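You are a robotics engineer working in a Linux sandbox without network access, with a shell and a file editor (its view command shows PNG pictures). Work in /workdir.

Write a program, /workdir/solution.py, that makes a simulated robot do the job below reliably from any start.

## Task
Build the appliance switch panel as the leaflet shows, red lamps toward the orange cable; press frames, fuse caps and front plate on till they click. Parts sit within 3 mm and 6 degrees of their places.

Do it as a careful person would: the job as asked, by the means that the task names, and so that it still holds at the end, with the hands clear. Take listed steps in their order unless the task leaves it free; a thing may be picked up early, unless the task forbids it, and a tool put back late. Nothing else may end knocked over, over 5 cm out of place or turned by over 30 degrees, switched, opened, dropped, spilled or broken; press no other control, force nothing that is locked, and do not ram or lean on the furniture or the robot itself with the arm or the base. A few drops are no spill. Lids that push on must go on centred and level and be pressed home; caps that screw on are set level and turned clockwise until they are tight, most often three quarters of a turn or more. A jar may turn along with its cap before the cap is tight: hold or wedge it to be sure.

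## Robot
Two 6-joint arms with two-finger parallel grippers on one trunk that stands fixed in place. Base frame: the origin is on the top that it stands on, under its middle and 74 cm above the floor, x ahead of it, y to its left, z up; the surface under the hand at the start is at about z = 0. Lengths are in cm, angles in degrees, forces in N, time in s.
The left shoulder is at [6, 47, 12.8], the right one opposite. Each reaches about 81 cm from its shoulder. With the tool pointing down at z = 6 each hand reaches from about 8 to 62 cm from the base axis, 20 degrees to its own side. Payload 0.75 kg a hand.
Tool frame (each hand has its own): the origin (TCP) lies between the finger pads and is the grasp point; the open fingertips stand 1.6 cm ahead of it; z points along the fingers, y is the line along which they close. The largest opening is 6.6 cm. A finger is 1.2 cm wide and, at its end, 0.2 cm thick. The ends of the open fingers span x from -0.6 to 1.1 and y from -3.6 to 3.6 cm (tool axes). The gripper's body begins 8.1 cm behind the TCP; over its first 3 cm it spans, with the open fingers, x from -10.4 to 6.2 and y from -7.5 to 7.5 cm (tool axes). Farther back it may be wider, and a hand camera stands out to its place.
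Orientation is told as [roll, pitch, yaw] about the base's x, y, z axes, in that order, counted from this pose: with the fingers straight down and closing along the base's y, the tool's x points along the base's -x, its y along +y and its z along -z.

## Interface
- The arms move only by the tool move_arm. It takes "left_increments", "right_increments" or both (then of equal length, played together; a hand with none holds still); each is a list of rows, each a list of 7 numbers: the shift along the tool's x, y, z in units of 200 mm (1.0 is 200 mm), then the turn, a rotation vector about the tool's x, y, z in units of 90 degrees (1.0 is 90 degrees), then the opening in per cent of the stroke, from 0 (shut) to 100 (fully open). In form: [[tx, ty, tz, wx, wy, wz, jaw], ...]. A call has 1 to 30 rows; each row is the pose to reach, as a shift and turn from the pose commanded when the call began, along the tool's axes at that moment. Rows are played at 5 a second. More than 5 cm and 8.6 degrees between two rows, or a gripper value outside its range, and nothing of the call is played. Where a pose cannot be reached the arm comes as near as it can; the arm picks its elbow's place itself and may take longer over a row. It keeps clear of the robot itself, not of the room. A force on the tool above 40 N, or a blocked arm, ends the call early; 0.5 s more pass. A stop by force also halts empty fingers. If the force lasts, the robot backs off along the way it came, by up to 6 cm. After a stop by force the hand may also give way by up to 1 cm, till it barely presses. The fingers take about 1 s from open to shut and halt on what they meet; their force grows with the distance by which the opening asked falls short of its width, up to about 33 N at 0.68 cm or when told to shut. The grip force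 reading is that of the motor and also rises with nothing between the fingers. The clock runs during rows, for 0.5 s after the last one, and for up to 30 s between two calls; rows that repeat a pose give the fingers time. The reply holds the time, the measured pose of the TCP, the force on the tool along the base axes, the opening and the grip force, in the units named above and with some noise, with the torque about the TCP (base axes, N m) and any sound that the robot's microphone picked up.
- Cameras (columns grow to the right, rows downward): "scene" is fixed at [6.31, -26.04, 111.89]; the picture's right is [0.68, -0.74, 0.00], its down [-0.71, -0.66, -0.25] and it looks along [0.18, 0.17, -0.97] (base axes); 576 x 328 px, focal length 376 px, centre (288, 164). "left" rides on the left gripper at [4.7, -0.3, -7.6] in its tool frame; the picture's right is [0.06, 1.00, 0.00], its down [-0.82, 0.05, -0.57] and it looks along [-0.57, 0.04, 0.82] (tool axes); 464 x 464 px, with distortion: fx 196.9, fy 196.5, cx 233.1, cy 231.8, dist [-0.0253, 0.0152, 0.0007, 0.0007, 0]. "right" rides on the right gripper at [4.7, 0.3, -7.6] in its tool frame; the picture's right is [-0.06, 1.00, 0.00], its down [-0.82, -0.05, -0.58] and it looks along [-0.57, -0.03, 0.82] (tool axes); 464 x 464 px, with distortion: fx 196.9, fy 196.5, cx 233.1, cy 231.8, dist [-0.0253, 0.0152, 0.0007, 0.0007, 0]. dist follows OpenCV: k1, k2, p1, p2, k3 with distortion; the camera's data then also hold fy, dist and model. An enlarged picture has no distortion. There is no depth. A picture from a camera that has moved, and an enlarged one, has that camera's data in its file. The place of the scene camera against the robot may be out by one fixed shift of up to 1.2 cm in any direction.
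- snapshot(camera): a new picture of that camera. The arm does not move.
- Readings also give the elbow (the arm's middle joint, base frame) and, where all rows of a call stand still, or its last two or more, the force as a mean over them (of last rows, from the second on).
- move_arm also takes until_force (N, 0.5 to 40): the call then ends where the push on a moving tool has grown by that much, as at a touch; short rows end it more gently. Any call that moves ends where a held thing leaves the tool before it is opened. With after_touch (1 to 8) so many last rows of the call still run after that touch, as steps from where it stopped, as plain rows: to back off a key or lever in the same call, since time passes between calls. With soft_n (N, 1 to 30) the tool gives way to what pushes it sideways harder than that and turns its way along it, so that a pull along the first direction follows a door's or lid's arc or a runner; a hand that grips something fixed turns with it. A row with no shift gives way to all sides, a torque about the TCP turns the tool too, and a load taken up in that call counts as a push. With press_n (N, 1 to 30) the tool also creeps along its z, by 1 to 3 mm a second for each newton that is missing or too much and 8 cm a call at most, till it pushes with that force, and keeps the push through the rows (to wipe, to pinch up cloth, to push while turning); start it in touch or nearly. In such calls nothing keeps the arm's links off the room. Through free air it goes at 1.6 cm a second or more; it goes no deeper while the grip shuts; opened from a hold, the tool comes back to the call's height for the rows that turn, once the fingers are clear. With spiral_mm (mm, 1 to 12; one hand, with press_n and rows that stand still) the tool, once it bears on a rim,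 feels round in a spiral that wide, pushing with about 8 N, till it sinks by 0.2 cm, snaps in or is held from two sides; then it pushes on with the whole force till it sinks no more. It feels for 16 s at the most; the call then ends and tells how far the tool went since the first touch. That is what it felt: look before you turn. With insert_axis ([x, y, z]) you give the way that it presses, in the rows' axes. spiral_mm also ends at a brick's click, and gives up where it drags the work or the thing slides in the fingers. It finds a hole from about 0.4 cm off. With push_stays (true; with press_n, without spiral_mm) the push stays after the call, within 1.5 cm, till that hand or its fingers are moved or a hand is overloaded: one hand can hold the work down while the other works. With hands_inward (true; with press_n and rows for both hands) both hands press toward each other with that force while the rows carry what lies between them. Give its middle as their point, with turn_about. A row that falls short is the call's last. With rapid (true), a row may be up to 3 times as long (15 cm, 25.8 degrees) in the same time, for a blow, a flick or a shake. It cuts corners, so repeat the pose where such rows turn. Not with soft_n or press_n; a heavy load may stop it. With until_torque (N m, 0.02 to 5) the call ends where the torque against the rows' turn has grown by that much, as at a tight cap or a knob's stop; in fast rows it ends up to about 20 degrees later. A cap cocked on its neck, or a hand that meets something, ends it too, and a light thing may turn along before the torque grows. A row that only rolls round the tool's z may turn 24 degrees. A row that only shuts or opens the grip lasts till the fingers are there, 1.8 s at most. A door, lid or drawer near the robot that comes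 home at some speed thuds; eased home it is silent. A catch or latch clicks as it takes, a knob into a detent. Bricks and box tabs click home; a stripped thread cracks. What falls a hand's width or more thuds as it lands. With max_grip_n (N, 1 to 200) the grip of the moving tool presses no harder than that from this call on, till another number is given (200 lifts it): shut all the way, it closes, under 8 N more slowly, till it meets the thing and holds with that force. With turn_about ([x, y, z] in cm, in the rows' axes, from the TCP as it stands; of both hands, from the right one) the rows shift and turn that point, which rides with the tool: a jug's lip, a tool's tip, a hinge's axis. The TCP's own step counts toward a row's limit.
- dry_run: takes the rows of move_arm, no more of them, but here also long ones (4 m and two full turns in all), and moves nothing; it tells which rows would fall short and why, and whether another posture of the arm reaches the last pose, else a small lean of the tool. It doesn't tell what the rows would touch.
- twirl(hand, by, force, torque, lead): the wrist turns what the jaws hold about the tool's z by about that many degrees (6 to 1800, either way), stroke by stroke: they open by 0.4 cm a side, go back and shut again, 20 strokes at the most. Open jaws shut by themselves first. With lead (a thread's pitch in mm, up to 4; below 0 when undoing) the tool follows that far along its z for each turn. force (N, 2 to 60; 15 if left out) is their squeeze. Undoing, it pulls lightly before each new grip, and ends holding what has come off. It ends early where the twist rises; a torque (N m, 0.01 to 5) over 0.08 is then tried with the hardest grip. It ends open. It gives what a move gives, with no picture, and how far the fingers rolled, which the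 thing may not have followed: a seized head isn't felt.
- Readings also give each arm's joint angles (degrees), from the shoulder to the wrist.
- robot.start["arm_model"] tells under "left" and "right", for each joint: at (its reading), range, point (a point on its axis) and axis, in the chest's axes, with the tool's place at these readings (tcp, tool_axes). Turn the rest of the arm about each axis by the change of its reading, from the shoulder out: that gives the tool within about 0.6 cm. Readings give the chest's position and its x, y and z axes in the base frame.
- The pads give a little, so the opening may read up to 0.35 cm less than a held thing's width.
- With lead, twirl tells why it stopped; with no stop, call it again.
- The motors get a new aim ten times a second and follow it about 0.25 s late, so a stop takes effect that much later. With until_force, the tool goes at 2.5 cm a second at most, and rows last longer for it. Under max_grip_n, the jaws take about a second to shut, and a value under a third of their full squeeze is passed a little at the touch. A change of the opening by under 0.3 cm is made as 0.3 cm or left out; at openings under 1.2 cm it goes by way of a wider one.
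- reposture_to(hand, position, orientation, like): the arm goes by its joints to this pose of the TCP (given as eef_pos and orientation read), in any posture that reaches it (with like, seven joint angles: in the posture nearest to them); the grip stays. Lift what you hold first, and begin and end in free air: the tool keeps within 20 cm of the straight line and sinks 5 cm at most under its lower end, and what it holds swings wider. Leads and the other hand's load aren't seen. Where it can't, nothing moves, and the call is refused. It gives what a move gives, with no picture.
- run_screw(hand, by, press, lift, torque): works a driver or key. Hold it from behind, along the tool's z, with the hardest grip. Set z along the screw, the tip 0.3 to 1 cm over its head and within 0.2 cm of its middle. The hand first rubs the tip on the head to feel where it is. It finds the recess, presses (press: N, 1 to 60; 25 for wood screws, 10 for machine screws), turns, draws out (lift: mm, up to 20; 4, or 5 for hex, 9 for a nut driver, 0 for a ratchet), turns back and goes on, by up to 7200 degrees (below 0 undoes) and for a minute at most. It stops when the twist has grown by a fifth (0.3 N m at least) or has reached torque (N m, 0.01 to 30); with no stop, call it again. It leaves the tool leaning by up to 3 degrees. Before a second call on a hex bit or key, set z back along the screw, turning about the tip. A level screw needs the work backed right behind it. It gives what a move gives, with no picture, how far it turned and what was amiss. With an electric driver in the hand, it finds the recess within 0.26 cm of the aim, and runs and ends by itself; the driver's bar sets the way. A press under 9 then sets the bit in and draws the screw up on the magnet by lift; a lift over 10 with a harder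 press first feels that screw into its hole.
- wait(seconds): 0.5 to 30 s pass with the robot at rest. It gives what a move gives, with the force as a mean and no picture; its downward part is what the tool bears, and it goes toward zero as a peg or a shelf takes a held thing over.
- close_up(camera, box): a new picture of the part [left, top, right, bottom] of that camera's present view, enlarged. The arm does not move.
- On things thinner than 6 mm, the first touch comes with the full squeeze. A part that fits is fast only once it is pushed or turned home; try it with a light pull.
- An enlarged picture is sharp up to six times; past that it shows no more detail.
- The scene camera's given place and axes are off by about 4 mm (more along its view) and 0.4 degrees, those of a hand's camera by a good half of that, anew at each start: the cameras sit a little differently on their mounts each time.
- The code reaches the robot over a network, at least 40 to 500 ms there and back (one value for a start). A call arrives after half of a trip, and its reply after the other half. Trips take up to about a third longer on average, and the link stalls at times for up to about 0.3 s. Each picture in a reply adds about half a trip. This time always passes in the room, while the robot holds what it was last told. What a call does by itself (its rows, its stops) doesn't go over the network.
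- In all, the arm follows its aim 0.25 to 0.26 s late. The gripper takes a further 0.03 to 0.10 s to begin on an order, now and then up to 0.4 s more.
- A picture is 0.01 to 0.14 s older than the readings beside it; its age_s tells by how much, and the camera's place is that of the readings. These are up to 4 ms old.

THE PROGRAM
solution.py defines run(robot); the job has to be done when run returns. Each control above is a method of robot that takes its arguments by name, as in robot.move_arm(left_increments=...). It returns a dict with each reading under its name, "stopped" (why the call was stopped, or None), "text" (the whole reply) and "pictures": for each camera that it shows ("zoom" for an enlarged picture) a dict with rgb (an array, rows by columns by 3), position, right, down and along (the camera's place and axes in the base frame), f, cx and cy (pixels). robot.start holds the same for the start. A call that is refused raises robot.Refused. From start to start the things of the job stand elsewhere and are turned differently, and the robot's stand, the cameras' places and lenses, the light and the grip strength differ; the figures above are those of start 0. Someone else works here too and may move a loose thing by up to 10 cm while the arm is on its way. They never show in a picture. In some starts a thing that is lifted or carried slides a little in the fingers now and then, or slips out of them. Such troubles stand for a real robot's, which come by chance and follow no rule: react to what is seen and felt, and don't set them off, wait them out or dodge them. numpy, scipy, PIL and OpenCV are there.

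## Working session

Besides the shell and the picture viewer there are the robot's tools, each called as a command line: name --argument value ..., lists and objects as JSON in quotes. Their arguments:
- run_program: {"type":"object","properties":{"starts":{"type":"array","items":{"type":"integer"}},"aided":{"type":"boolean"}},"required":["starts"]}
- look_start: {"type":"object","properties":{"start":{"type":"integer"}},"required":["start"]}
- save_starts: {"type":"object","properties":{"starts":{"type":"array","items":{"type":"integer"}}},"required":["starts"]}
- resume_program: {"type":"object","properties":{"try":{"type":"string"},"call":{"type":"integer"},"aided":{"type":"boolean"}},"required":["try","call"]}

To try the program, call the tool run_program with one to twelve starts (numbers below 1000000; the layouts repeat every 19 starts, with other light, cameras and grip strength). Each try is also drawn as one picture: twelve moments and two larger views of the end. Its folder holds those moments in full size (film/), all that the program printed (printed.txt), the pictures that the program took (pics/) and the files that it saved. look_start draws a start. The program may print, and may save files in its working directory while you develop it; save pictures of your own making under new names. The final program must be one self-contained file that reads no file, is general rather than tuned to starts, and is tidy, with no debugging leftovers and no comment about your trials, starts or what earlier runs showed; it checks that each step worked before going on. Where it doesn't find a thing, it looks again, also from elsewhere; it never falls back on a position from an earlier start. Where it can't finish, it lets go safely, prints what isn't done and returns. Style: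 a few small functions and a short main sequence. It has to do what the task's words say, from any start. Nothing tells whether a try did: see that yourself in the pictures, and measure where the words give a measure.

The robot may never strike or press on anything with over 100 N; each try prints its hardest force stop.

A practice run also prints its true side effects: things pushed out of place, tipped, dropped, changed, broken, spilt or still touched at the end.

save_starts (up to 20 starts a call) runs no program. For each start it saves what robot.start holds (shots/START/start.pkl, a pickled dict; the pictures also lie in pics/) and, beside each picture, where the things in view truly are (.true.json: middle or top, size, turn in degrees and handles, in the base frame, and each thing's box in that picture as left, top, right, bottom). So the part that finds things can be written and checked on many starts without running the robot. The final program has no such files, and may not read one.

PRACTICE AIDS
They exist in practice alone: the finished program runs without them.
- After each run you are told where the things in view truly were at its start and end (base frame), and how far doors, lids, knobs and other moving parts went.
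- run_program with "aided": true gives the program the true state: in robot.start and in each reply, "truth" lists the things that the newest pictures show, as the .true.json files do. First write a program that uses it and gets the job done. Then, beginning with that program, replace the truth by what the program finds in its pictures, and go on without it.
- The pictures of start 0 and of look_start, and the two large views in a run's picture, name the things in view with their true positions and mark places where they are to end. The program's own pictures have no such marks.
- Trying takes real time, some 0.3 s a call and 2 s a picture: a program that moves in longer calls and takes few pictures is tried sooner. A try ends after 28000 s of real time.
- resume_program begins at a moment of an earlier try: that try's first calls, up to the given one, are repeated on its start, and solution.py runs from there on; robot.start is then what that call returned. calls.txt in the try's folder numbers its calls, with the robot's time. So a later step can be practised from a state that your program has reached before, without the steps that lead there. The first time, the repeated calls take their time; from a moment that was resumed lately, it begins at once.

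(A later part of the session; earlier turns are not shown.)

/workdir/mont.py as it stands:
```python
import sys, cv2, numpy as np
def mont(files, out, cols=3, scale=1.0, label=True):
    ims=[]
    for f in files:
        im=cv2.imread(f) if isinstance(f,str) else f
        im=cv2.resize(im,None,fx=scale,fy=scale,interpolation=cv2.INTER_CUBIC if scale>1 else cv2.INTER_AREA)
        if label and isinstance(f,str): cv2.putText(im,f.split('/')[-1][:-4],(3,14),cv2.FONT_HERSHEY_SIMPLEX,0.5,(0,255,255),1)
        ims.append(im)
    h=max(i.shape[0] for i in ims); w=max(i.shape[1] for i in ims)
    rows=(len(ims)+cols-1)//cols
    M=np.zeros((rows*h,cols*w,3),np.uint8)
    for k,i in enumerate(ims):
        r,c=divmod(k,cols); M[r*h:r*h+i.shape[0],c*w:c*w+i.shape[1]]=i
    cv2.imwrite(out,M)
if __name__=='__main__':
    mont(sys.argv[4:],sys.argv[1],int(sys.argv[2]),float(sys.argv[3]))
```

```bash
cd /workdir && cat src/g_grips.py src/h_plan.py src/i_job.py
```

```text
# ---------------------------------------------------------------- where the gripper fits

FINGER_DOTS = np.array([(x, y, 1.6 - back) for back in (0, .3, .6, 1, 1.4, 1.9, 2.5, 3.2, 4.1, 5.5, 7.5)
                        for x in np.linspace(-.3 - .33 * back, .85 + .2 * back, 4) for y in (.02 * back, .2 + .42 * back)])
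BODY_DOTS = np.array([(x, y, -8.1) for x in np.linspace(-10.4, 6.2, 10) for y in np.linspace(-7.5, 7.5, 9)] +
                     [(x, y, z) for x in (-10.4, 0, 6.2) for y in (-7.5, 0, 7.5) for z in (-11, -16)] +
                     [(x, y, -7) for x in (3.5, 6.2) for y in (-1.5, 1.5)])


class Grip:
    """A way to hold a part: the tool's pose in the part's frame, and the width between the fingers."""

    def __init__(self, point, yaw, tilt, width, cost=0.0):
        lift = 0.55 * abs(np.sin(np.radians(tilt)))
        self.pose = shift(*point) @ shift(z=lift) @ turn(z=yaw) @ turn(y=tilt) @ DOWN @ shift(*-TIP)
        self.yaw, self.tilt, self.width, self.cost = yaw, tilt, width, cost


def grips(spots, yaws, width, tilts, cost=0.0):
    return [Grip(spot, yaw, tilt, width, cost + (tilt / 20) ** 2) for spot in spots for yaw in yaws
            for tilt in range(tilts[0], tilts[1] + 1, 6)]


ALONG, ACROSS, ROUND = (-90, 90), (0, 180), range(0, 360, 15)
MODULES = [name for name in KINDS if name.endswith(("switch", "module"))]
MODULE_GRIPS = grips([(0, 0, 2.62)], ALONG, 3.17, (-54, 54)) + grips([(0, 0, 2.62)], ACROSS, 2.0, (-54, 54), 1)
GRIPS = {"frame": [grip for z, cost in ((-.2, 0), (.15, 3)) for grip in grips([(0, 0, z)], ALONG, 5.7, (-36, 36), cost) +
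                   grips([(x, y, z) for x in (-2.455, 2.455) for y in (-1.27, 1.27)], ALONG, .79, (-30, 30), cost + 1.5)],
         "plate": grips([(0, y, .75) for y in (-1.27, 1.27)], ALONG, 2.6, (-36, 36)),
         "cap": grips([(0, 0, .6)], ROUND, 1.56, (-54, 0)),
         "fuse": grips([(0, 0, 1.75)], ROUND, .6, (-54, 0)),
         **dict.fromkeys(MODULES, MODULE_GRIPS)}
BODY_GRIPS = dict.fromkeys(MODULES, [Grip((0, 0, 0.55), yaw, tilt, width) for yaws, width in ((ALONG, 3.95), (ACROSS, 2.16))
                                     for yaw in yaws for tilt in range(-180, 180, 10) if abs(tilt) >= 60])


class Room:
    """Measures how clear of a scene the gripper is."""

    def __init__(self, scene):
        planes = [solid.planes @ inv(pose) for solid, pose in scene]
        self.starts = np.cumsum([0] + [len(p) for p in planes[:-1]])
        self.planes = np.concatenate(planes).astype(np.float32)

    def depth(self, points):
        """About how far each point is outside the scene."""
        heights = self.planes[:, :3] @ np.float32(points).T + self.planes[:, 3:]
        return np.maximum.reduceat(heights, self.starts).min(0)

    def gap(self, pose, opening):
        """What is left of the gripper's clearance after a margin that grows toward the wrist."""
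        side = FINGER_DOTS + (0, opening / 2, 0)
        dots = np.r_[side, side * (1, -1, 1), BODY_DOTS]
        return (self.depth(apply(pose, dots)) - 0.07 * (1.6 - dots[:, 2])).min()
# ---------------------------------------------------------------- choosing how to move a part

SPOTS = [(x, y) for x in (13, 24, 28, 32, 36, 40, 44) for y in range(-44, 45, 4)]
RING = np.array([(r * np.cos(a), r * np.sin(a), 0) for r in (0.3, 0.65, 1) for a in np.arange(16) * np.pi / 8])
RELAY_COST = 3.0


class Seat:
    """A place in the box. On its way down a part first meets something at the height entry above it, and it is
    let go at the height drop. If it has to click, spread tells how far apart the fingers are that press it."""

    def __init__(self, family, place, entry, drop=0.0, spread=None, colour=None):
        self.kind, self.pose, self.colour = KINDS[family], shift(*place), colour
        self.entry, self.drop, self.spread = entry, drop, spread
        self.name = f"{colour or ''} {family} at x {place[0]}, y {place[1]} in the box".strip()

    def fits(self, part):
        return not part.seated and part.kind.family == self.kind.family and part.colour in (None, self.colour)


class Move:
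    """One pick and place. Its target is in the box's frame if it is the seat, else in the base frame."""

    def __init__(self, cost, hand, grip, target, final):
        self.cost, self.hand, self.grip, self.target, self.final = cost, hand, grip, target, final


class Planner:
    """Finds the easiest way of a part to its seat, if need be by way of a free spot where it is gripped anew."""

    def __init__(self, world, part):
        self.world, self.part, self.kind = world, part, part.kind
        self.room, self.known = Room(world.scene([part])), {}

    def strain(self, hand, grip, pose, play):
        """The cost of a grip on the part at a pose, with the fingers some play wider; infinite if it cannot be had."""
        tool = pose @ grip.pose
        key = hand.name, grip.width + play, np.rint(20 * tool).astype(int).tobytes()
            left = min(hand.room(p) for p in (tool, shift(z=4) @ tool, tool @ shift(z=-4)))
            gap = self.room.gap(tool, min(grip.width + play, STROKE)) if left > 3 else 0
            self.known[key] = 10 / left + 0.05 / gap if gap > 0.05 else np.inf

    def picks(self, grips):
        """The grips that can be had where the part lies, with their costs; those that were tried before cost more."""
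        options = [(self.strain(hand, grip, self.part.pose, 1.2), hand, grip) for hand in self.world.hands for grip in grips]
        return [(cost + grip.cost / 4 + sum(other is hand and tried.yaw == grip.yaw for other, tried in self.part.tries),
                 hand, grip) for cost, hand, grip in options if cost < np.inf]

    def insertions(self, seat):
        box = shift(z=seat.drop) @ self.world.box.pose
        moves = [Move(grip.cost + self.strain(hand, grip, box @ target, 0.1 if seat.drop > 1 else 0.5), hand, grip, target, True)
                 for hand in self.world.hands for grip in GRIPS[self.kind.family]
                 for target in seat.kind.alike(seat.pose, 15)]
        return sorted((move for move in moves if move.cost < np.inf), key=lambda move: move.cost)

    def free_spots(self):
        """Level places on the board or the table with nothing on them."""
        ring = RING * (self.kind.radius + 0.8)
        for x, y in SPOTS:
            for level in (0, 1.2):
                if (self.room.depth(ring + (x, y, level + 0.7)).min() > 0.5 and
                        self.room.depth(ring + (x, y, level - 0.3)).max() < 0 and
                        all(norm(at - (x, y)) > radius + self.kind.radius for at, radius in self.world.stands)):
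                    yield shift(x, y, level)

    def relays(self, picks, rests, onward):
        """Moves that set the part down elsewhere in one of some rests, with the cost of the onward moves from there."""
        picks = sorted(picks, key=lambda pick: pick[0])[:24]
        ways = [(0.02 * (norm(spot[:3, 3] - self.part.middle) + norm(spot[:3, 3] - self.world.box.middle)), spot)
                for spot in self.free_spots()]
        good = 0
        for way, spot in sorted(ways, key=lambda item: item[0]):
            if good > 30 or not picks:
                return
            for pose in [spot @ turn(z=yaw) @ rest for yaw in range(0, 360, 30) for rest in rests]:
                cost, hand, grip = min(((cost + self.strain(hand, grip, pose, 1.2), hand, grip)
                                        for cost, hand, grip in picks), key=lambda pick: pick[0])
                if cost < np.inf:
                    later = min([move.cost + self.strain(move.hand, move.grip, pose, 1.2) for move in onward] + [40])
                    good += later < 40
                    yield Move(RELAY_COST + cost + way + later, hand, grip, pose, False)

    def best(self, seat):
        family = self.kind.family
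        picks, insertions = self.picks(GRIPS[family]), self.insertions(seat)
        if not insertions:
            return None
        costs = {(hand, grip): cost for cost, hand, grip in picks}
        moves = [Move(move.cost + costs[move.hand, move.grip], move.hand, move.grip, move.target, True)
                 for move in insertions if (move.hand, move.grip) in costs]
        if family != "fuse" and min([move.cost for move in moves] + [np.inf]) > insertions[0].cost + RELAY_COST + 1:
            moves += self.relays(picks, UPRIGHT, insertions[:6])
        if not moves and family in BODY_GRIPS:
            slanted = [Move(0, hand, grip, None, False) for hand in self.world.hands for grip in GRIPS[family]
                       if abs(grip.tilt) == 48]
            moves += self.relays(self.picks(BODY_GRIPS[family]), self.kind.rests[1:], slanted)
        return min(moves, key=lambda move: move.cost, default=None)
# ---------------------------------------------------------------- handling the parts

class Load:
    """A part between the fingers, and its pose in the tool's frame."""

    def __init__(self, hand, part, grip):
        x, _, z = apply(inv(hand.pose) @ part.pose @ grip.pose, TIP) - TIP
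        self.hand, self.part, self.grip, self.pose = hand, part, grip, shift(x, 0, z) @ inv(grip.pose)
        self.share = 0.5

    def measure(self):
        """Sees where the part is in the fingers, which let it slide only along their faces."""
        hand, kind, pads = self.hand, self.part.kind, self.hand.pose @ shift(*TIP)
        picture = hand.look(apply(hand.pose @ self.pose, kind.middle), 1.1 * kind.radius + 0.4)
        shape = moved(kind.shape, shift(*-TIP) @ self.pose)
        firm, slid = (Fit([picture], shape, pads, hand.fingers(), spread, reach)
                      for spread, reach in (((.15, .1, .15, .4, .5, .4), 0.3), ((.6, .1, .6, .4, 8, .4), 0.8)))
        fit = slid if firm.share < 0.7 * self.share and slid.share > firm.share + 0.08 else firm
        self.share = fit.share
        self.pose = inv(hand.pose) @ fit.pose @ shift(*-TIP) @ self.pose
        note("held", round(firm.share, 2), untwist(inv(pads) @ firm.pose), round(slid.share, 2), untwist(inv(pads) @ slid.pose), picture=picture, found=hand.pose @ self.pose, kind=kind.name, fingers=(hand.opening, hand.pose))

    def tool_for(self, pose, height=0.0):
        return shift(z=height) @ pose @ inv(self.pose)

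    def above(self, pose):
        return (self.hand.pose @ self.pose)[2, 3] - pose[2, 3]


def fuse_colour(picture, part):
    toward = picture.pose[:3, 3] - part.middle
    side = toward - part.pose[:3, 2] * (toward @ part.pose[:3, 2])
    red = picture.most("red", apply(part.pose, (0, 0, 1.6)) + 0.3 * side / norm(side), 0.12)
    note("colour", red)
    return "red" if red > 0.35 else "brown"


def pick(world, part, move, seat):
    """Goes to a part, looking at it twice more on the way, and lifts it."""
    hand, grip = world.use(move.hand), move.grip
    hand.jaw = min(grip.width + 1.4, STROKE)
    hand.travel(part.pose @ grip.pose @ shift(z=-5))
    for margin, back in ((1.0, 1.6), (0.3, 0.0)):
        pose, quality, picture = world.recognise(hand, part.kind, part.pose, [part], margin)
        change = untwist(inv(part.pose) @ pose)
        if back and quality < 0.5:
            world.lose(part, part.middle)
            raise Mishap("it is not where it was seen")
        if quality > 0.5 and (back or norm(change[:3]) < 0.5):
            part.pose = pose
        if back and seat.colour:
            part.colour = fuse_colour(picture, part)
        if back and (norm(change[:3]) > 1.5 or norm(change[3:]) > 12 or not seat.fits(part)):
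            return False
        hand.settle(part.pose @ grip.pose @ shift(z=-back), within=0.2 if back else 0.1)
    hand.set_jaw(0)
    note("shut", hand.opening, hand.miss(part.pose @ grip.pose))
    if abs(hand.opening - grip.width + 0.1) > 0.35:
        hand.set_jaw(grip.width + 1.4)
        hand.rise(5)
        raise Mishap("the fingers did not close on it")
    hand.load, part.kind = Load(hand, part, grip), KINDS[part.kind.family]
    hand.load.measure()
    hand.rise(3)
    hand.load.measure()
    return True


def let_go(hand, play):
    load, hand.load = hand.load, None
    load.part.pose = hand.pose @ load.pose
    hand.set_jaw(load.grip.width + play)
    hand.rise(4)


def set_down(world, hand, pose):
    load = hand.load
    hand.travel(load.tool_for(pose, 2.5))
    load.measure()
    hand.settle(load.tool_for(pose, 0.5), load.pose[:3, 3], 0.3)
    hand.follow(hand.line(load.tool_for(pose, -0.15)))
    let_go(hand, 1.2)
    load.part.pose = pose


def enter(world, hand, seat, target):
    """Lowers the held part into its seat, feeling for the way in if it catches."""
    load = hand.load
    for _ in range(3):
        load.measure()
        world.track_box(hand)
        pose, foot = world.box.pose @ target, load.pose[:3, 3]
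        hand.settle(load.tool_for(pose, seat.entry + 0.3), foot, 0.08, 6)
        note("over", hand.miss(load.tool_for(pose), foot), untwist(hand.pose @ inv(load.tool_for(pose)))[3:])
        hand.follow([hand.trim(load.tool_for(pose, seat.entry - 0.6), foot, FINE_JOINTS)])
        note("peck", hand.miss(load.tool_for(pose), foot), force(hand))
        if load.above(pose) < seat.entry - 0.3:
            hand.follow(hand.line(load.tool_for(pose, seat.drop - 0.15)))
            note("down", hand.miss(load.tool_for(pose), foot), force(hand))
        if load.above(pose) > seat.drop + 0.33:
            hand.feel_in(0.25 if seat.colour else 0.4)
            note("felt", hand.miss(load.tool_for(pose), foot), force(hand))
        if load.above(pose) < seat.drop + 0.4:
            return
        hand.rise(seat.entry + 1.2 - load.above(pose))
        hand.renew_aim()
    raise Mishap("it does not go in")


def cover(world, hand, seat, target):
    """Lowers the plate over the caps, as far as the fingers in its windows allow."""
    load = hand.load
    for height in (seat.entry + 0.3, seat.drop + 0.3, seat.drop):
        load.measure()
        world.track_box(hand)
        hand.settle(load.tool_for(world.box.pose @ target, height), load.pose[:3, 3], 0.06, 6)
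        note("cover", untwist(inv(world.box.pose @ target) @ hand.pose @ load.pose), force(hand))


def press_home(world, hand, seat, pose, grip):
    """Presses on the middle of a part with the fingertips; says whether it clicked."""
    tool = pose @ Grip((0, 0, seat.kind.corners[:, 2].max()), grip.yaw, grip.tilt, seat.spread).pose
    hand.set_jaw(seat.spread)
    hand.settle(shift(z=0.6) @ tool)
    hand.follow([hand.trim(shift(z=-0.1) @ tool, TIP, FINE_JOINTS)])
    note("touch", hand.miss(tool), force(hand))
    clicked = hand.press()
    note("click", clicked, hand.miss(tool))
    hand.rise(4)
    return clicked


def confirm(world, hand, part, pose):
    """Looks whether a part lies in its seat."""
    picture = hand.look(apply(pose, part.kind.middle), 1.1 * part.kind.radius + 0.5)
    fit = Fit([picture], part.kind.shape, pose, world.scene([part]) + hand.fingers(), (.2, .2, .2, 2, 2, 2), 0.3)
    off = untwist(inv(pose) @ fit.pose)
    note("seated", part.kind.name, fit.share, off, picture=picture, found=fit.pose, kind=part.kind.name, fingers=(hand.opening, hand.pose))
    note("   truth", apply(pose, part.kind.middle), truth(hand, apply(pose, part.kind.middle), 2))
    part.pose, part.seated = pose, True


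def install(world, hand, seat, target):
    part, grip = hand.load.part, hand.load.grip
    hand.travel(hand.load.tool_for(world.box.pose @ target, seat.entry + 1.2))
    (cover if seat.drop > 1 else enter)(world, hand, seat, target)
    let_go(hand, 0.3 if seat.drop > 1 else 0.7)
    hand.renew_aim()
    confirm(world, hand, part, world.box.pose @ target)
    if seat.spread is not None:
        world.track_box(hand)
        press_home(world, hand, seat, world.box.pose @ target, grip)
        world.track_box(hand)
        confirm(world, hand, part, world.box.pose @ target)


def recover(world, hand):
    """Frees a hand after a mishap."""
    load = hand.load
    if load and hand.opening < load.grip.width - 0.45:
        hand.load = None
        world.lose(load.part, hand.pose[:3, 3])
    elif load:
        raise Stuck("still held")


def fill(world, seat):
    """Brings a fitting part to a seat."""
    for _ in range(12):
        parts = sorted((part for part in world.parts if seat.fits(part)), key=lambda part: norm(part.middle - world.box.middle))
        part, move = next(((part, move) for part in parts if (move := Planner(world, part).best(seat))), (None, None))
        if not move:
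            raise Stuck("no part for it could be reached")
        note("PLAN", seat.name, part.middle, move.hand.name, move.grip.tilt, move.grip.width, move.cost, move.final, move.target[:3, 3])
        try:
            if pick(world, part, move, seat):
                if move.final:
                    return install(world, move.hand, seat, move.target)
                set_down(world, move.hand, move.target)
        except Mishap as mishap:
            note("MISHAP", mishap)
            recover(world, move.hand)
    raise Stuck("it failed too often")


LEAFLET = ([Seat("frame", (x, 0, 0), 0.92, spread=4.7) for x in (3, -3)] +
           [Seat(colour + " switch", (3, y, -1.55), 2.15) for colour, y in zip(("blue", "green", "black", "yellow"), SLOTS)] +
           [Seat("fuse module", (-3, y, -1.55), 2.15) for y in SLOTS] +
           [Seat("fuse", (-3, y, 0.9), 1.63, 0.2, colour=colour) for colour, y in zip(("brown", "red", "brown", "red"), SLOTS)] +
           [Seat("cap", (-3, y, 2.08), 1.35, spread=0) for y in SLOTS] +
           [Seat("plate", (0, 0, 0), 2.8, 1.5, spread=0)])
```

View /workdir/start0/pics/000_scene.png

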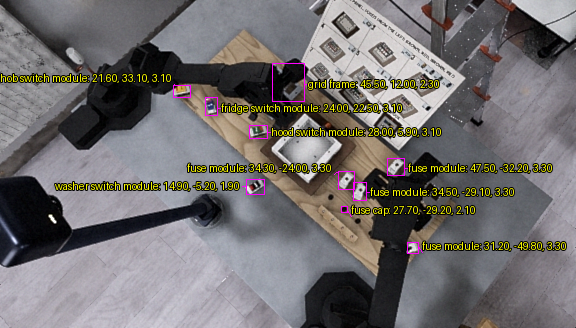

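```bash
cd /workdir && ls runs | tail -15; ls runs/026_start9; grep -vE "^(   press|saved|calibrate|fingers|scan|   truth)" runs/026_start9/log.txt | sed -n 40,130p | cut -c1-200; cat nv.py
```

```text
025_start14
025_start16
025_start17
026_start0
026_start10
026_start12
026_start13
026_start15
026_start18
026_start2
026_start3
026_start4
026_start5
026_start7
026_start9
calls.txt
end.pkl
film
film.png
log.txt
notes
pics
printed.txt
raw.txt
s0.pkl
s1.pkl
s10.pkl
s11.pkl
s12.pkl
s13.pkl
s14.pkl
s15.pkl
s16.pkl
s17.pkl
s18.pkl
s2.pkl
s3.pkl
s4.pkl
s5.pkl
s6.pkl
s7.pkl
s8.pkl
s9.pkl
solution.py
panel [np.float64(0.52), np.float64(0.52)] 1281 [-0.04  0.07  0.   -0.25 -0.08 -0.03] #39
touch [ 0.03 -0.03 -0.07] [-5.4  8.6  5.1]
  [103] move_arm  154.6 | heard: snap
click True [ 0.16 -0.11 -0.13]
panel [np.float64(0.55), np.float64(0.55)] 1210 [ 0.02 -0.03 -0.07  0.19  0.13 -0.03] #40
seated frame 0.48 [ 0.01 -0.01 -0.03 -0.01  0.   -0.14] #41
PLAN frame at x -3, y 0 in the box [45.79 22.21  2.23] left 0 0.79 2.71 True [-3.  0.  0.]
recognise frame [45.98 22.16  2.4 ] 0 1 0.74 0.84 #42
recognise frame [46.   22.14  2.4 ] 0 -180 0.69 0.81 #43
shut 0.7 [-0.03 -0.02 -0.07]
held 0.75 [ 0.02  0.   -0.01 -0.1  -0.17 -0.05] 0.74 [ 0.02  0.   -0.   -0.11 -0.19 -0.04] #44
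held 0.78 [-0.01 -0.    0.01 -0.11  0.01  0.02] 0.78 [-0.01 -0.    0.01 -0.11  0.01  0.02] #45
held 0.7 [ 0.01 -0.   -0.   -0.05 -0.08  0.04] 0.71 [ 0.01 -0.   -0.   -0.06 -0.1   0.06] #46
panel [np.float64(0.69), np.float64(0.69)] 194 [ 0.04 -0.09  0.02  0.02  0.03  0.09] #47
over [0.01 0.07 1.28] [-0.5   0.21  0.23]
peck [-0.01 -0.04  0.31] [-0.9 -0.8  2.6]
down [ 0.04 -0.07  0.21] [-0.3 -2.  12.8]
seated frame 0.36 [ 0.01  0.06  0.07  0.03 -0.36 -0.07] #48
panel [np.float64(0.42), np.float64(0.42)] 867 [ 0.    0.01  0.02  0.08 -0.05 -0.05] #49
touch [ 0.03 -0.07  0.02] [-0.5  1.8  1.9]
  [139] move_arm  200.3 | heard: snap
click True [-0.04  0.01 -0.09]
panel [np.float64(0.44), np.float64(0.44)] 1511 [-0.01  0.02 -0.07  0.08  0.06 -0.03] #50
seated frame 0.3 [-0.02  0.01 -0.03  0.07 -0.02 -0.14] #51
PLAN blue switch at x 3, y 3.81 in the box [17.92 -3.18  1.79] left -6 3.17 0.98 True [ 3.    3.81 -1.55]
recognise blue switch [18.   -3.23  2.08] 0 104 0.67 0.76 #52
recognise blue switch [18.02 -3.29  2.05] 0 104 0.59 0.67 #53
shut 3.09 [ 0.09  0.11 -0.17]
held 0.53 [-0.03  0.02  0.07 -0.09  0.1   0.06] 0.54 [-0.05  0.03  0.13  0.08  0.25  0.1 ] #54
held 0.56 [-0.01 -0.    0.02  0.36  0.07  0.1 ] 0.57 [-0.02  0.    0.05  0.3   0.14  0.09] #55
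held 0.42 [ 0.02 -0.01 -0.06 -0.24 -0.06 -0.05] 0.43 [-0.04  0.01  0.15  0.49  1.03  0.17] #56
panel [np.float64(0.55), np.float64(0.56)] 1011 [ 0.01  0.    0.03 -0.21 -0.08  0.03] #57
over [-0.01  0.06  2.39] [ 0.46  0.14 -0.45]
peck [-0.06  0.02  1.4 ] [-2.9  1.8  0.1]
down [-0.02  0.03 -0.04] [ 5.6 -7.4  1. ]
seated blue switch 0.65 [-0.03 -0.   -0.01 -0.84 -0.12  0.13] #58
PLAN green switch at x 3, y 1.27 in the box [24.14 18.11  3.21] left -6 3.17 1.16 True [ 3.    1.27 -1.55]
recognise green switch [24.21 17.86  3.24] 0 10 0.64 0.66 #59
recognise green switch [24.21 17.85  3.25] 0 10 0.48 0.57 #60
shut 3.09 [-0.08  0.16 -0.11]
held 0.41 [-0.02  0.    0.08  0.08 -0.28  0.29] 0.43 [-0.06  0.03  0.17 -0.1  -0.16  0.24] #61
held 0.48 [ 0.    0.   -0.01 -0.17  0.11 -0.03] 0.48 [ 0.    0.   -0.01 -0.18  0.11 -0.04] #62
held 0.46 [-0.01 -0.    0.02 -0.05  0.03 -0.03] 0.52 [-0.08  0.04  0.22  0.06  0.4  -0.  ] #63
panel [np.float64(0.48), np.float64(0.48)] 1177 [-0.03  0.05 -0.    0.03  0.09  0.04] #64
over [-0.02 -0.02  2.55] [0.13 0.18 0.11]
peck [ 0.02 -0.02  1.43] [-2.6  1.8  0.7]
down [ 0.    0.   -0.03] [  6.1 -10.    2.2]
seated green switch 0.61 [-0.05  0.07  0.   -0.09 -0.05 -0.13] #65
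PLAN black switch at x 3, y -1.27 in the box [13.91 16.84  2.01] left 12 3.17 1.51 True [ 3.   -1.27 -1.55]
recognise black switch [13.97 16.57  2.07] 0 72 0.34 0.87 #66
recognise black switch [13.95 16.53  2.04] 2 71 0.27 0.78 #67
shut 3.09 [ 0.    0.1  -0.02]
held 0.41 [ 0.    0.02  0.08 -0.41 -0.36  0.17] 0.56 [ 0.07  0.01 -0.05  0.22 -2.84  0.37] #68
held 0.39 [ 0.01 -0.   -0.01 -0.04 -0.18 -0.02] 0.56 [-0.08 -0.02  0.16  0.15  2.87  0.07] #69
held 0.46 [ 0.02 -0.01 -0.04  0.38 -0.38  0.1 ] 0.59 [ 0.06 -0.01 -0.11  0.4  -2.16  0.13] #70
panel [np.float64(0.59), np.float64(0.59)] 1326 [ 0.02  0.02 -0.01 -0.   -0.09 -0.09] #71
over [-0.04 -0.    2.35] [-0.33  0.02  0.21]
peck [0.01 0.04 2.  ] [-5.8  7.9  3. ]
  [212] move_arm spiral 307.1 | the left tool went since the first touch: [0.06, -0.12, -1.94] / stopped in row 5 (left hand): it sank and bears again, or is held from two sides; the commanded pose is
felt [ 0.17 -0.2   0.07] [ 2.8 -3.9  1.8]
seated black switch 0.73 [ 0.15 -0.09 -0.01  1.58 -0.08 -0.43] #72
PLAN yellow switch at x 3, y -3.81 in the box [22.49 22.39  3.25] left 18 3.17 2.07 True [ 3.   -3.81 -1.55]
recognise yellow switch [22.67 22.24  3.24] 1 -177 0.81 0.86 #73
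recognise yellow switch [22.68 22.19  3.2 ] 0 -177 0.78 0.85 #74
shut 3.09 [-0.   -0.04 -0.08]
held 0.65 [-0.05 -0.01  0.12  0.18 -0.07 -0.04] 0.59 [-0.05 -0.01  0.12  0.18 -0.14 -0.03] #75
held 0.63 [ 0.    0.   -0.01  0.09 -0.17  0.04] 0.59 [ 0.01  0.   -0.01  0.07 -0.32  0.04] #76
held 0.58 [ 0.    0.01 -0.01  0.16  0.18  0.1 ] 0.64 [ 0.    0.01 -0.01  0.18  0.22  0.11] #77
panel [np.float64(0.6), np.float64(0.61)] 1140 [ 0.09 -0.14  0.02  0.02  0.08 -0.03] #78
over [-0.03 -0.06  2.56] [ 0.6  -0.04 -0.01]
peck [ 0.09 -0.08  1.99] [-4.8  7.   2.6]
  [240] move_arm spiral 352.7 | the left tool went since the first touch: [0.01, 0.0, -1.99] / stopped in row 5 (left hand): it sank and bears again, or is held from two sides; the commanded pose is n
felt [ 0.03 -0.04 -0.04] [0.1 0.5 1.5]
seated yellow switch 0.74 [ 0.05  0.01 -0.01  1.16 -0.07 -0.4 ] #79
PLAN fuse module at x -3, y 3.81 in the box [ 34.99 -13.84   3.34] right 12 3.17 1.5 True [-3.    3.81 -1.55]
recognise fuse module [ 35.03 -13.84   3.38] 0 5 0.90 0.84 #80
recognise fuse module [ 35.03 -13.84   3.38] 1 5 0.74 0.80 #81
shut 3.09 [-0.08  0.02  0.14]
held 0.57 [-0.04 -0.04  0.07  0.72  0.55 -0.7 ] 0.59 [-0.06 -0.04  0.1   0.79  1.52 -0.68] #82
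held 0.59 [-0.01 -0.    0.03  0.18  0.95  0.01] 0.61 [-0.01 -0.    0.03  0.26  0.99  0.04] #83
held 0.47 [ 0.   -0.   -0.01  0.05 -0.06  0.03] 0.45 [-0.08  0.01  0.11  0.09  3.93  0.09] #84
panel [np.float64(0.6), np.float64(0.6)] 1206 [-0.02  0.01 -0.05  0.1  -0.17  0.14] #85
over [-0.05 -0.05  2.46] [-0.38  0.12  0.23]
peck [-0.01  0.07  2.02] [-1.2 -3.4  6.5]
  [269] move_arm spiral 398.5 | the right tool went since the first touch: [0.03, 0.06, -2.1] / stopped in row 5 (right hand): it sank and bears again, or is held from two sides; the commanded pose is
felt [ 0.08  0.17 -0.09] [ 0.1 -0.3  3.1]
seated fuse module 0.7 [ 0.06  0.15  0.02 -0.89  0.2  -0.49] #86
PLAN fuse module at x -3, y 1.27 in the box [ 34.77 -19.53   3.06] right 6 3.17 1.11 True [-3.    1.27 -1.55]
recognise fuse module [ 34.69 -19.36   3.35] 1 2 0.81 0.65 #87
recognise fuse module [ 34.69 -19.34   3.31] 1 2 0.67 0.61 #88
shut 3.09 [-0.03  0.07 -0.12]
"""dev: python3 nv.py run cols scale n1 n2 ... -> pics/m.png"""
import sys; sys.path.insert(0,'/workdir')
from dev import *
from mont import mont
g=load(); globals().update(g)
run=glob.glob('runs/'+sys.argv[1])[0]; ims=[]
for a in sys.argv[4:]:
    r=run
    if ':' in a: r,a=a.split(':'); r=glob.glob('runs/'+r)[0]
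    p,k=getnote(g,r,int(a))
    oth=placed(fingers(k['fingers'][0]),k['fingers'][1]) if 'fingers' in k else []
    items=[(KINDS[k['kind']].shape,k['found'])] if 'found' in k else []
    items+=[(KINDS[n].shape,P) for n,P in k.get('items',[])]
    im=draw(g,p,items,oth,step=8); cv2.putText(im,a,(3,20),0,.7,(0,255,255),2); ims.append(im)
mont(ims,'pics/m.png',int(sys.argv[2]),float(sys.argv[3]))
```

View /workdir/runs/026_start9/film.png

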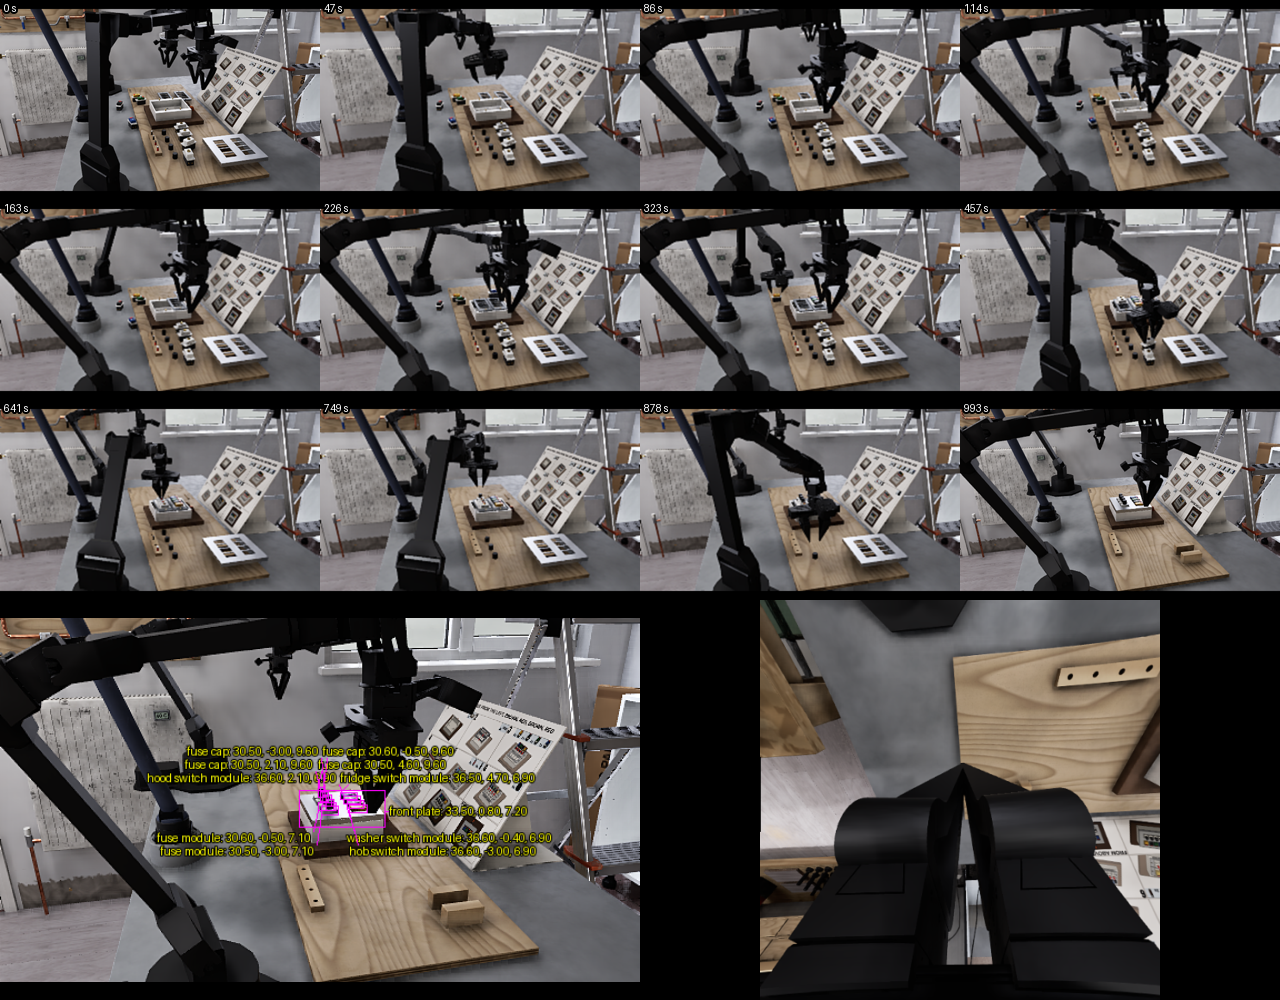

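```bash
cd /workdir && grep -vE "^(saved|calibrate|fingers|scan)" runs/026_start9/log.txt | tail -75 | cut -c1-220; cat held.py pr.py
```

```text
shut 1.48 [ 0.   -0.02 -0.07]
held 0.4 [-0.05 -0.02  0.17 -0.05 -0.09  0.01] 0.38 [ 0.01 -0.02  0.05 -0.09 -2.78  0.05] #161
held 0.33 [-0.01 -0.    0.02 -0.09 -0.    0.01] 0.33 [-0.03 -0.    0.02 -0.    3.86 -0.01] #162
held 0.29 [ 0.05 -0.01  0.16 -0.07 -0.13  0.04] 0.37 [-0.11 -0.04  0.46 -0.19  7.8   0.02] #163
panel [np.float64(0.58), np.float64(0.58)] 1497 [ 0.03  0.02  0.01  0.08 -0.1  -0.13] #164
over [-0.03 -0.04  1.65] [0.4  0.13 0.04]
peck [-0.    0.01  0.84] [-1.1 -1.1  0.6]
down [ 0.01 -0.07  0.18] [3.9 6.6 5. ]
seated cap 0.67 [ 0.1  -0.04  0.3   0.8   1.32  0.28] #165
   truth [31.12 -0.48  9.64] [('fuse cap', [30.5, -0.7, 9.7], -179.0, 0)]
panel [np.float64(0.6), np.float64(0.61)] 1732 [-0.04 -0.02 -0.04  0.09  0.13 -0.02] #166
touch [0.04 0.15 0.19] [-1.2 -1.9  2.5]
   press 0.5 [31.18 -0.19 12.3 ] [-1.9 -2.8  8.7] False
   press 1.0 [31.2  -0.19 12.3 ] [-0.4  0.3 16.2] False
   press 1.5 [31.21 -0.18 12.3 ] [-1.  -3.  18.4] False
  [574] move_arm  865.9 | heard: snap
   press 2.0 [31.19 -0.21 12.2 ] [-1.4 -3.4 22. ] True
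click True [0.09 0.28 0.08]
panel [np.float64(0.6), np.float64(0.6)] 1731 [ 0.02  0.01  0.03 -0.07  0.02  0.02] #167
seated cap 0.7 [0.02 0.01 0.22 0.36 0.51 0.36] #168
   truth [31.1  -0.49  9.64] [('fuse cap', [30.5, -0.6, 9.6], -179.0, 0)]
PLAN cap at x -3, y -3.81 in the box [ 28.44 -29.53   2.15] right -6 1.56 0.87 True [-3.   -3.81  2.08]
recognise cap [ 28.53 -29.31   2.41] 2 6 0.79 0.66 #169
recognise cap [ 28.54 -29.28   2.35] 3 6 0.69 0.63 #170
shut 1.5 [-0.05 -0.02 -0.04]
held 0.43 [-0.08 -0.02  0.24  0.26 -0.19 -0.08] 0.41 [-0.04 -0.01  0.14  0.19 -2.35 -0.02] #171
held 0.44 [-0.   -0.   -0.    0.11 -0.03  0.02] 0.47 [ 0.15  0.02 -0.28  0.03 -4.92  0.01] #172
held 0.35 [ 0.02  0.   -0.03  0.17 -0.01 -0.03] 0.43 [-0.2   0.01  0.31  0.17 11.88  0.03] #173
panel [np.float64(0.6), np.float64(0.61)] 1196 [ 0.01  0.04 -0.   -0.09 -0.18  0.04] #174
over [-0.03  0.02  1.63] [-0.04  0.28 -0.02]
peck [0.06 0.11 0.74] [-2.4 -4.9 -0.6]
down [ 0.01 -0.03  0.17] [3.7 6.3 3.6]
seated cap 0.67 [ 0.02  0.1   0.34 -1.63 -0.13 -1.11] #175
   truth [31.15 -2.98  9.63] [('cartridge f', [30.4, -3.2, 8.8], 73.0, 0), ('fuse cap', [30.5, -3.2, 9.7], 63.0, 0)]
panel [np.float64(0.64), np.float64(0.64)] 1438 [ 0.   -0.01 -0.04 -0.06  0.03 -0.09] #176
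touch [0.14 0.16 0.18] [-2.5 -5.5  0.2]
   press 0.5 [31.36 -2.63 12.32] [-0.2 -1.6  7. ] False
   press 1.0 [31.44 -2.57 12.27] [-0.2 -1.7 15.1] False
   press 1.5 [31.44 -2.6  12.27] [-1.1 -2.1 17.8] False
   press 2.0 [31.45 -2.6  12.28] [-1.9 -3.4 23.6] False
   press 2.5 [31.45 -2.59 12.28] [-3.4 -6.8 28.5] False
  [615] move_arm  921.1 | heard: snap
   press 3.0 [31.43 -2.57 12.23] [-1.1 -3.4 25.6] True
click True [0.21 0.35 0.19]
panel [np.float64(0.62), np.float64(0.62)] 1368 [ 0.07  0.15  0.04  0.04  0.13 -0.19] #177
seated cap 0.69 [-0.    0.07  0.26 -1.35  0.16 -0.17] #178
   truth [31.21 -2.82  9.64] [('cartridge f', [30.5, -3.0, 8.8], 72.0, 0), ('fuse cap', [30.6, -3.0, 9.6], 64.0, 0)]
PLAN plate at x 0, y 0 in the box [ 46.26 -32.27   4.05] right -30 2.6 4.18 True [0. 0. 0.]
recognise plate [ 46.42 -32.25   3.96] 0 1 0.31 0.74 #179
recognise plate [ 46.41 -31.68   3.94] 0 0 0.19 0.52 #180
shut 2.53 [-0.11 -0.   -0.16]
held 0.75 [ 0.02 -0.01 -0.01 -0.    0.09 -0.38] 0.75 [ 0.02 -0.01 -0.01  0.    0.12 -0.38] #181
held 0.79 [-0.    0.01 -0.   -0.   -0.07 -0.02] 0.79 [-0.    0.01 -0.    0.   -0.08 -0.02] #182
held 0.82 [ 0.   -0.    0.    0.06  0.05  0.01] 0.82 [ 0.   -0.    0.    0.07  0.07  0.02] #183
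panel [np.float64(0.56), np.float64(0.59)] 712 [ 0.04  0.07  0.04  0.03 -0.15  0.13] #184
cover [ 0.03  0.04  3.18  0.68  0.5  -0.11] [ 5.   7.2 -2.2]
held 0.82 [-0.    0.    0.   -0.1  -0.04  0.01] 0.83 [-0.    0.    0.   -0.09 -0.05  0.01] #185
panel [np.float64(0.5), np.float64(0.5)] 726 [ 0.01  0.   -0.03  0.02  0.06 -0.  ] #186
cover [ 0.01  0.02  1.73  0.26 -0.24  0.13] [ 4.   5.2 -3.1]
held 0.83 [-0.   -0.   -0.01  0.01  0.02  0.01] 0.82 [-0.   -0.   -0.01  0.   -0.07  0.01] #187
panel [np.float64(0.38), np.float64(0.38)] 459 [ 0.01 -0.04 -0.02  0.02  0.01 -0.14] #188
cover [-0.06  0.01  1.59 -0.82  0.07  0.04] [-2.9 -3.   0.7]
seated plate 0.82 [-0.04 -0.05  0.06  0.1  -0.36  0.12] #189
   truth [34.21  1.09  7.36] [('front plate', [33.5, 0.8, 7.4], -89.0, 0)]
panel [np.float64(0.59), np.float64(0.59)] 1170 [-0.02 -0.04  0.01  0.23  0.05  0.26] #190
touch [0.1  0.06 0.14] [-3.5 -4.4  3.9]
   press 0.5 [34.35  0.6   9.93] [-0.3 -1.5  8.8] False
   press 1.0 [34.37  0.61  9.92] [-1.1 -1.1 14.9] False
   press 1.5 [34.39  0.63  9.91] [-0.7 -3.5 17.6] False
  [665] move_arm  984.4 | heard: snap
   press 2.0 [34.4   0.67  9.82] [-1.6 -6.2 22.2] True
click True [ 0.07 -0.07  0.01]
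panel [np.float64(0.63), np.float64(0.62)] 1241 [ 0.01 -0.03 -0.03 -0.1  -0.3  -0.17] #191
seated plate 0.85 [-0.01 -0.01 -0.07 -0.01 -0.15  0.35] #192
   truth [34.19  1.02  7.34] [('front plate', [33.5, 0.8, 7.2], -89.0, 0)]
"""dev: refit the in-hand pictures from the pose at the grasp"""
import sys; sys.path.insert(0,'/workdir')
from dev import *
import os,re
g=load(); globals().update({k:v for k,v in g.items() if k[0]!='_'}); cv2.setNumThreads(1)
def seqs(pat,kinds):
    for run in sorted(glob.glob('runs/'+pat)):
        cur=[]
        for l in open(run+'/log.txt'):
            if l.startswith('held'): cur.append(int(l.split('#')[1]))
            if l.startswith(('shut','saved')) and cur:
                k=pickle.load(open(f'{run}/notes/{cur[0]:03d}.pkl','rb'))
                if k['kind'] in kinds or kinds==['all']: yield run,cur
                cur=[]
def nominal(k):
    v=[float(x) for x in re.findall(r'-?\d+\.\d*',k['text'])]
    firm,slid=(v[0],v[1:7]),(v[7],v[8:14]); f=slid if firm[0]<.35 and slid[0]>firm[0]+.08 else firm
    pads=k['fingers'][1]@shift(*TIP); return inv(twist(np.array(f[1])))@inv(pads)@k['found']
if __name__=='__main__':
  for run,ns in seqs(sys.argv[1],sys.argv[2].split(',')):
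    out=[]; P=None
    for n in ns[:4]:
        p,k=getnote(g,run,n)
        if P is None: P=nominal(k); M=inv(k['fingers'][1])@k['pose']; continue
        tool=k['pose']@inv(M); pads=tool@shift(*TIP); shape=moved(KINDS[k['kind']].shape,P); oth=placed(fingers(k['fingers'][0])+knuckles(k['fingers'][0]),tool)
        fits=[Fit([p],shape,pads,oth,s,r) for s,r in (((.15,.1,.15,.4,.5,.4),.25),((.5,.1,.5,.4,.5,.4),.8),((.5,.1,.5,.4,8,.4),.8))]
        u=[untwist(inv(pads)@f.pose) for f in fits]
        out.append(f'#{n} '+' '.join(f'{f.share:.2f}'+(f'({x[0]:+.2f},{x[2]:+.2f}'+(f',{x[4]:+.0f})' if i==2 else ')') if i==0 or f.share>fits[0].share+.03 else '') for i,(f,x) in enumerate(zip(fits,u))))
    print(run[14:],k['kind'][:5],' | '.join(out))
import sys,re,glob
for f in sorted(glob.glob('runs/'+sys.argv[1]+'/log.txt')):
    L=open(f).read().split('\n'); print(f.split('/')[1])
    for i,l in enumerate(L):
        if l.startswith('PLAN'): plan=l; early=''; P=[]
        if 'heard: snap' in l and 'spiral' in l: early='EARLY'
        if l.startswith('touch'): t=l; P=[]
        if l.startswith('   press'): P.append([float(x) for x in re.findall(r'-?\d+\.?\d*',l)])
        if l.startswith('click') and sys.argv[2] in plan:
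            m=re.search(r'(left|right) (-?\d+)',plan); p=P[-1] if 'True' in l else P[-2] if len(P)>1 else P[-1]
            print('  ',plan.split(' at ')[1][:12],m.group(0),early,t[6:t.index(']')+1],'d',p[0],'move',[round(a-b,2) for a,b in zip(p[1:4],P[0][1:4])],'F',p[4:7],l[6:11])
```

```bash
cd /workdir && for r in runs/026_*; do echo $r; awk '/^PLAN plate/{p=1} p' $r/log.txt | grep -E "^(cover|seated|click|   truth|MISHAP|STUCK)" | tail -6 | cut -c1-150 | sed "s/('[a-z ]*', \[[^]]*\], [-0-9.]*, 0), //g"; done
```

```text
runs/026_start0
cover [0.09 0.07 1.68 0.02 0.82 0.27] [-2.8 -4.2 13.4]
seated plate 0.24 [ 0.19  0.19  0.42 -0.29 -0.56 -1.77] #196
   truth [33.84 -9.55  7.23] []
click False [0.24 0.02 0.04]
seated plate 0.85 [-0.   -0.01 -0.08  0.1  -0.03  0.05] #199
   truth [34.05 -9.23  7.21] []
runs/026_start10
cover [ 0.02  0.01  1.56  0.19  0.11 -0.16] [0.6 0.  6.6]
seated plate 0.74 [-0.07  0.    0.06 -0.08 -0.1   0.04] #181
   truth [33.84 -8.99  7.51] []
click True [-0.01 -0.11 -0.05]
seated plate 0.69 [-0.01 -0.04 -0.06 -0.07  0.09  0.2 ] #184
   truth [33.8  -8.93  7.43] []
runs/026_start12
cover [ 0.    0.12  1.91  0.32 -0.17 -0.13] [ 0.1  1.6 23.7]
seated plate 0.14 [ 0.07 -0.14  0.12 -3.48 -1.38  0.46] #204
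   truth [34.34  1.19  7.54] []
click False [0.52 0.11 1.38]
seated plate 0.58 [ 0.53 -0.07  0.34  0.12 -0.78  0.26] #207
   truth [34.34  1.19  7.54] [('grid frame', [34.8, 2.3, 6.9], 90.0, 0)]
runs/026_start13
cover [ 0.05  0.02  1.56  0.18  0.37 -0.43] [ 3.7  4.7 13. ]
seated plate 0.83 [-0.07  0.04  0.09  0.31 -0.28  0.16] #203
   truth [33.53  0.84  7.26] []
click True [ 0.01 -0.1  -0.02]
seated plate 0.83 [ 0.01 -0.02 -0.08 -0.12 -0.01  0.31] #206
   truth [33.5   0.92  7.24] []
runs/026_start15
cover [-0.01  0.07  1.73 -0.07 -0.12 -0.18] [-2.3 -2.3 12.7]
seated plate 0.26 [-0.43  0.18  0.68  1.24  3.96  1.68] #197
   truth [33.63  6.37  7.48] []
click False [0.24 0.23 1.04]
seated plate 0.68 [ 0.2   0.16  0.98 -0.01 -0.3  -5.1 ] #200
   truth [33.63  6.37  7.48] []
runs/026_start18
cover [ 0.07  0.02  1.58 -0.53  0.12  0.04] [ 2.1  2.6 10.8]
seated plate 0.18 [ 0.09 -0.06  0.01 -0.55 -0.02 -0.64] #200
   truth [ 32.92 -10.05   7.37] []
click False [0.27 0.17 2.16]
seated plate 0.22 [-0.39  0.02  0.26 -1.2   2.2  -0.61] #203
   truth [ 32.92 -10.05   7.37] [('fuse module', [31.6, -9.4, 7.1], -89.0, 1)]
runs/026_start2
runs/026_start3
cover [-0.01  0.08  1.62 -0.44 -0.99 -0.11] [ 1.3  1.9 16.3]
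seated plate 0.2 [-0.02 -0.03  0.58 -1.65 -0.79 -0.03] #199
   truth [34.16  0.91  7.5 ] []
click False [0.28 0.14 1.03]
seated plate 0.82 [ 0.02  0.07 -0.05 -0.09 -0.26  0.69] #202
   truth [34.12  1.06  7.45] []
runs/026_start4
cover [ 0.04  0.01  1.32 -0.74 -0.17  0.14] [ 1.   1.7 -4.2]
seated plate 0.79 [ 0.07 -0.32  1.07  0.22 -0.21  0.58] #201
   truth [34.95  5.79  7.34] [('grid frame', [36.8, 6.0, 6.9], 90.0, 0)]
click True [ 0.    0.13 -0.1 ]
seated plate 0.82 [-0.03 -0.01 -0.1   0.08 -0.28 -0.05] #204
   truth [34.97  5.79  7.28] [('grid frame', [36.8, 6.0, 6.9], 90.0, 0)]
runs/026_start5
cover [-0.   -0.02  1.41  0.05 -0.22  0.03] [4.3 5.6 4.5]
seated plate 0.81 [ 0.05  0.04  0.07  0.07 -0.09 -0.21] #191
   truth [32.81  6.47  7.21] []
click True [ 0.08 -0.11  0.09]
seated plate 0.85 [ 0.02 -0.01 -0.06  0.06 -0.09  0.31] #194
   truth [32.81  6.5   7.2 ] []
runs/026_start7
cover [-0.   -0.04  1.46 -0.37  0.49 -0.43] [ 0.2 -0.1 10.3]
seated plate 0.83 [-0.07 -0.1   0.1   0.04 -0.23  0.19] #189
   truth [34.01  1.05  7.32] []
click True [-0.44  0.09 -0.02]
seated plate 0.82 [-0.   -0.05 -0.05 -0.12 -0.01  0.29] #192
   truth [33.9   0.99  7.26] []
runs/026_start9
cover [-0.06  0.01  1.59 -0.82  0.07  0.04] [-2.9 -3.   0.7]
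seated plate 0.82 [-0.04 -0.05  0.06  0.1  -0.36  0.12] #189
   truth [34.21  1.09  7.36] [('front plate', [33.5, 0.8, 7.4], -89.0, 0)]
click True [ 0.07 -0.07  0.01]
seated plate 0.85 [-0.01 -0.01 -0.07 -0.01 -0.15  0.35] #192
   truth [34.19  1.02  7.34] [('front plate', [33.5, 0.8, 7.2], -89.0, 0)]
```

```bash
cd /workdir && python3 nv.py 026_start9 3 0.7 179 180 183 184 188 189
```

```text
(no output)
```

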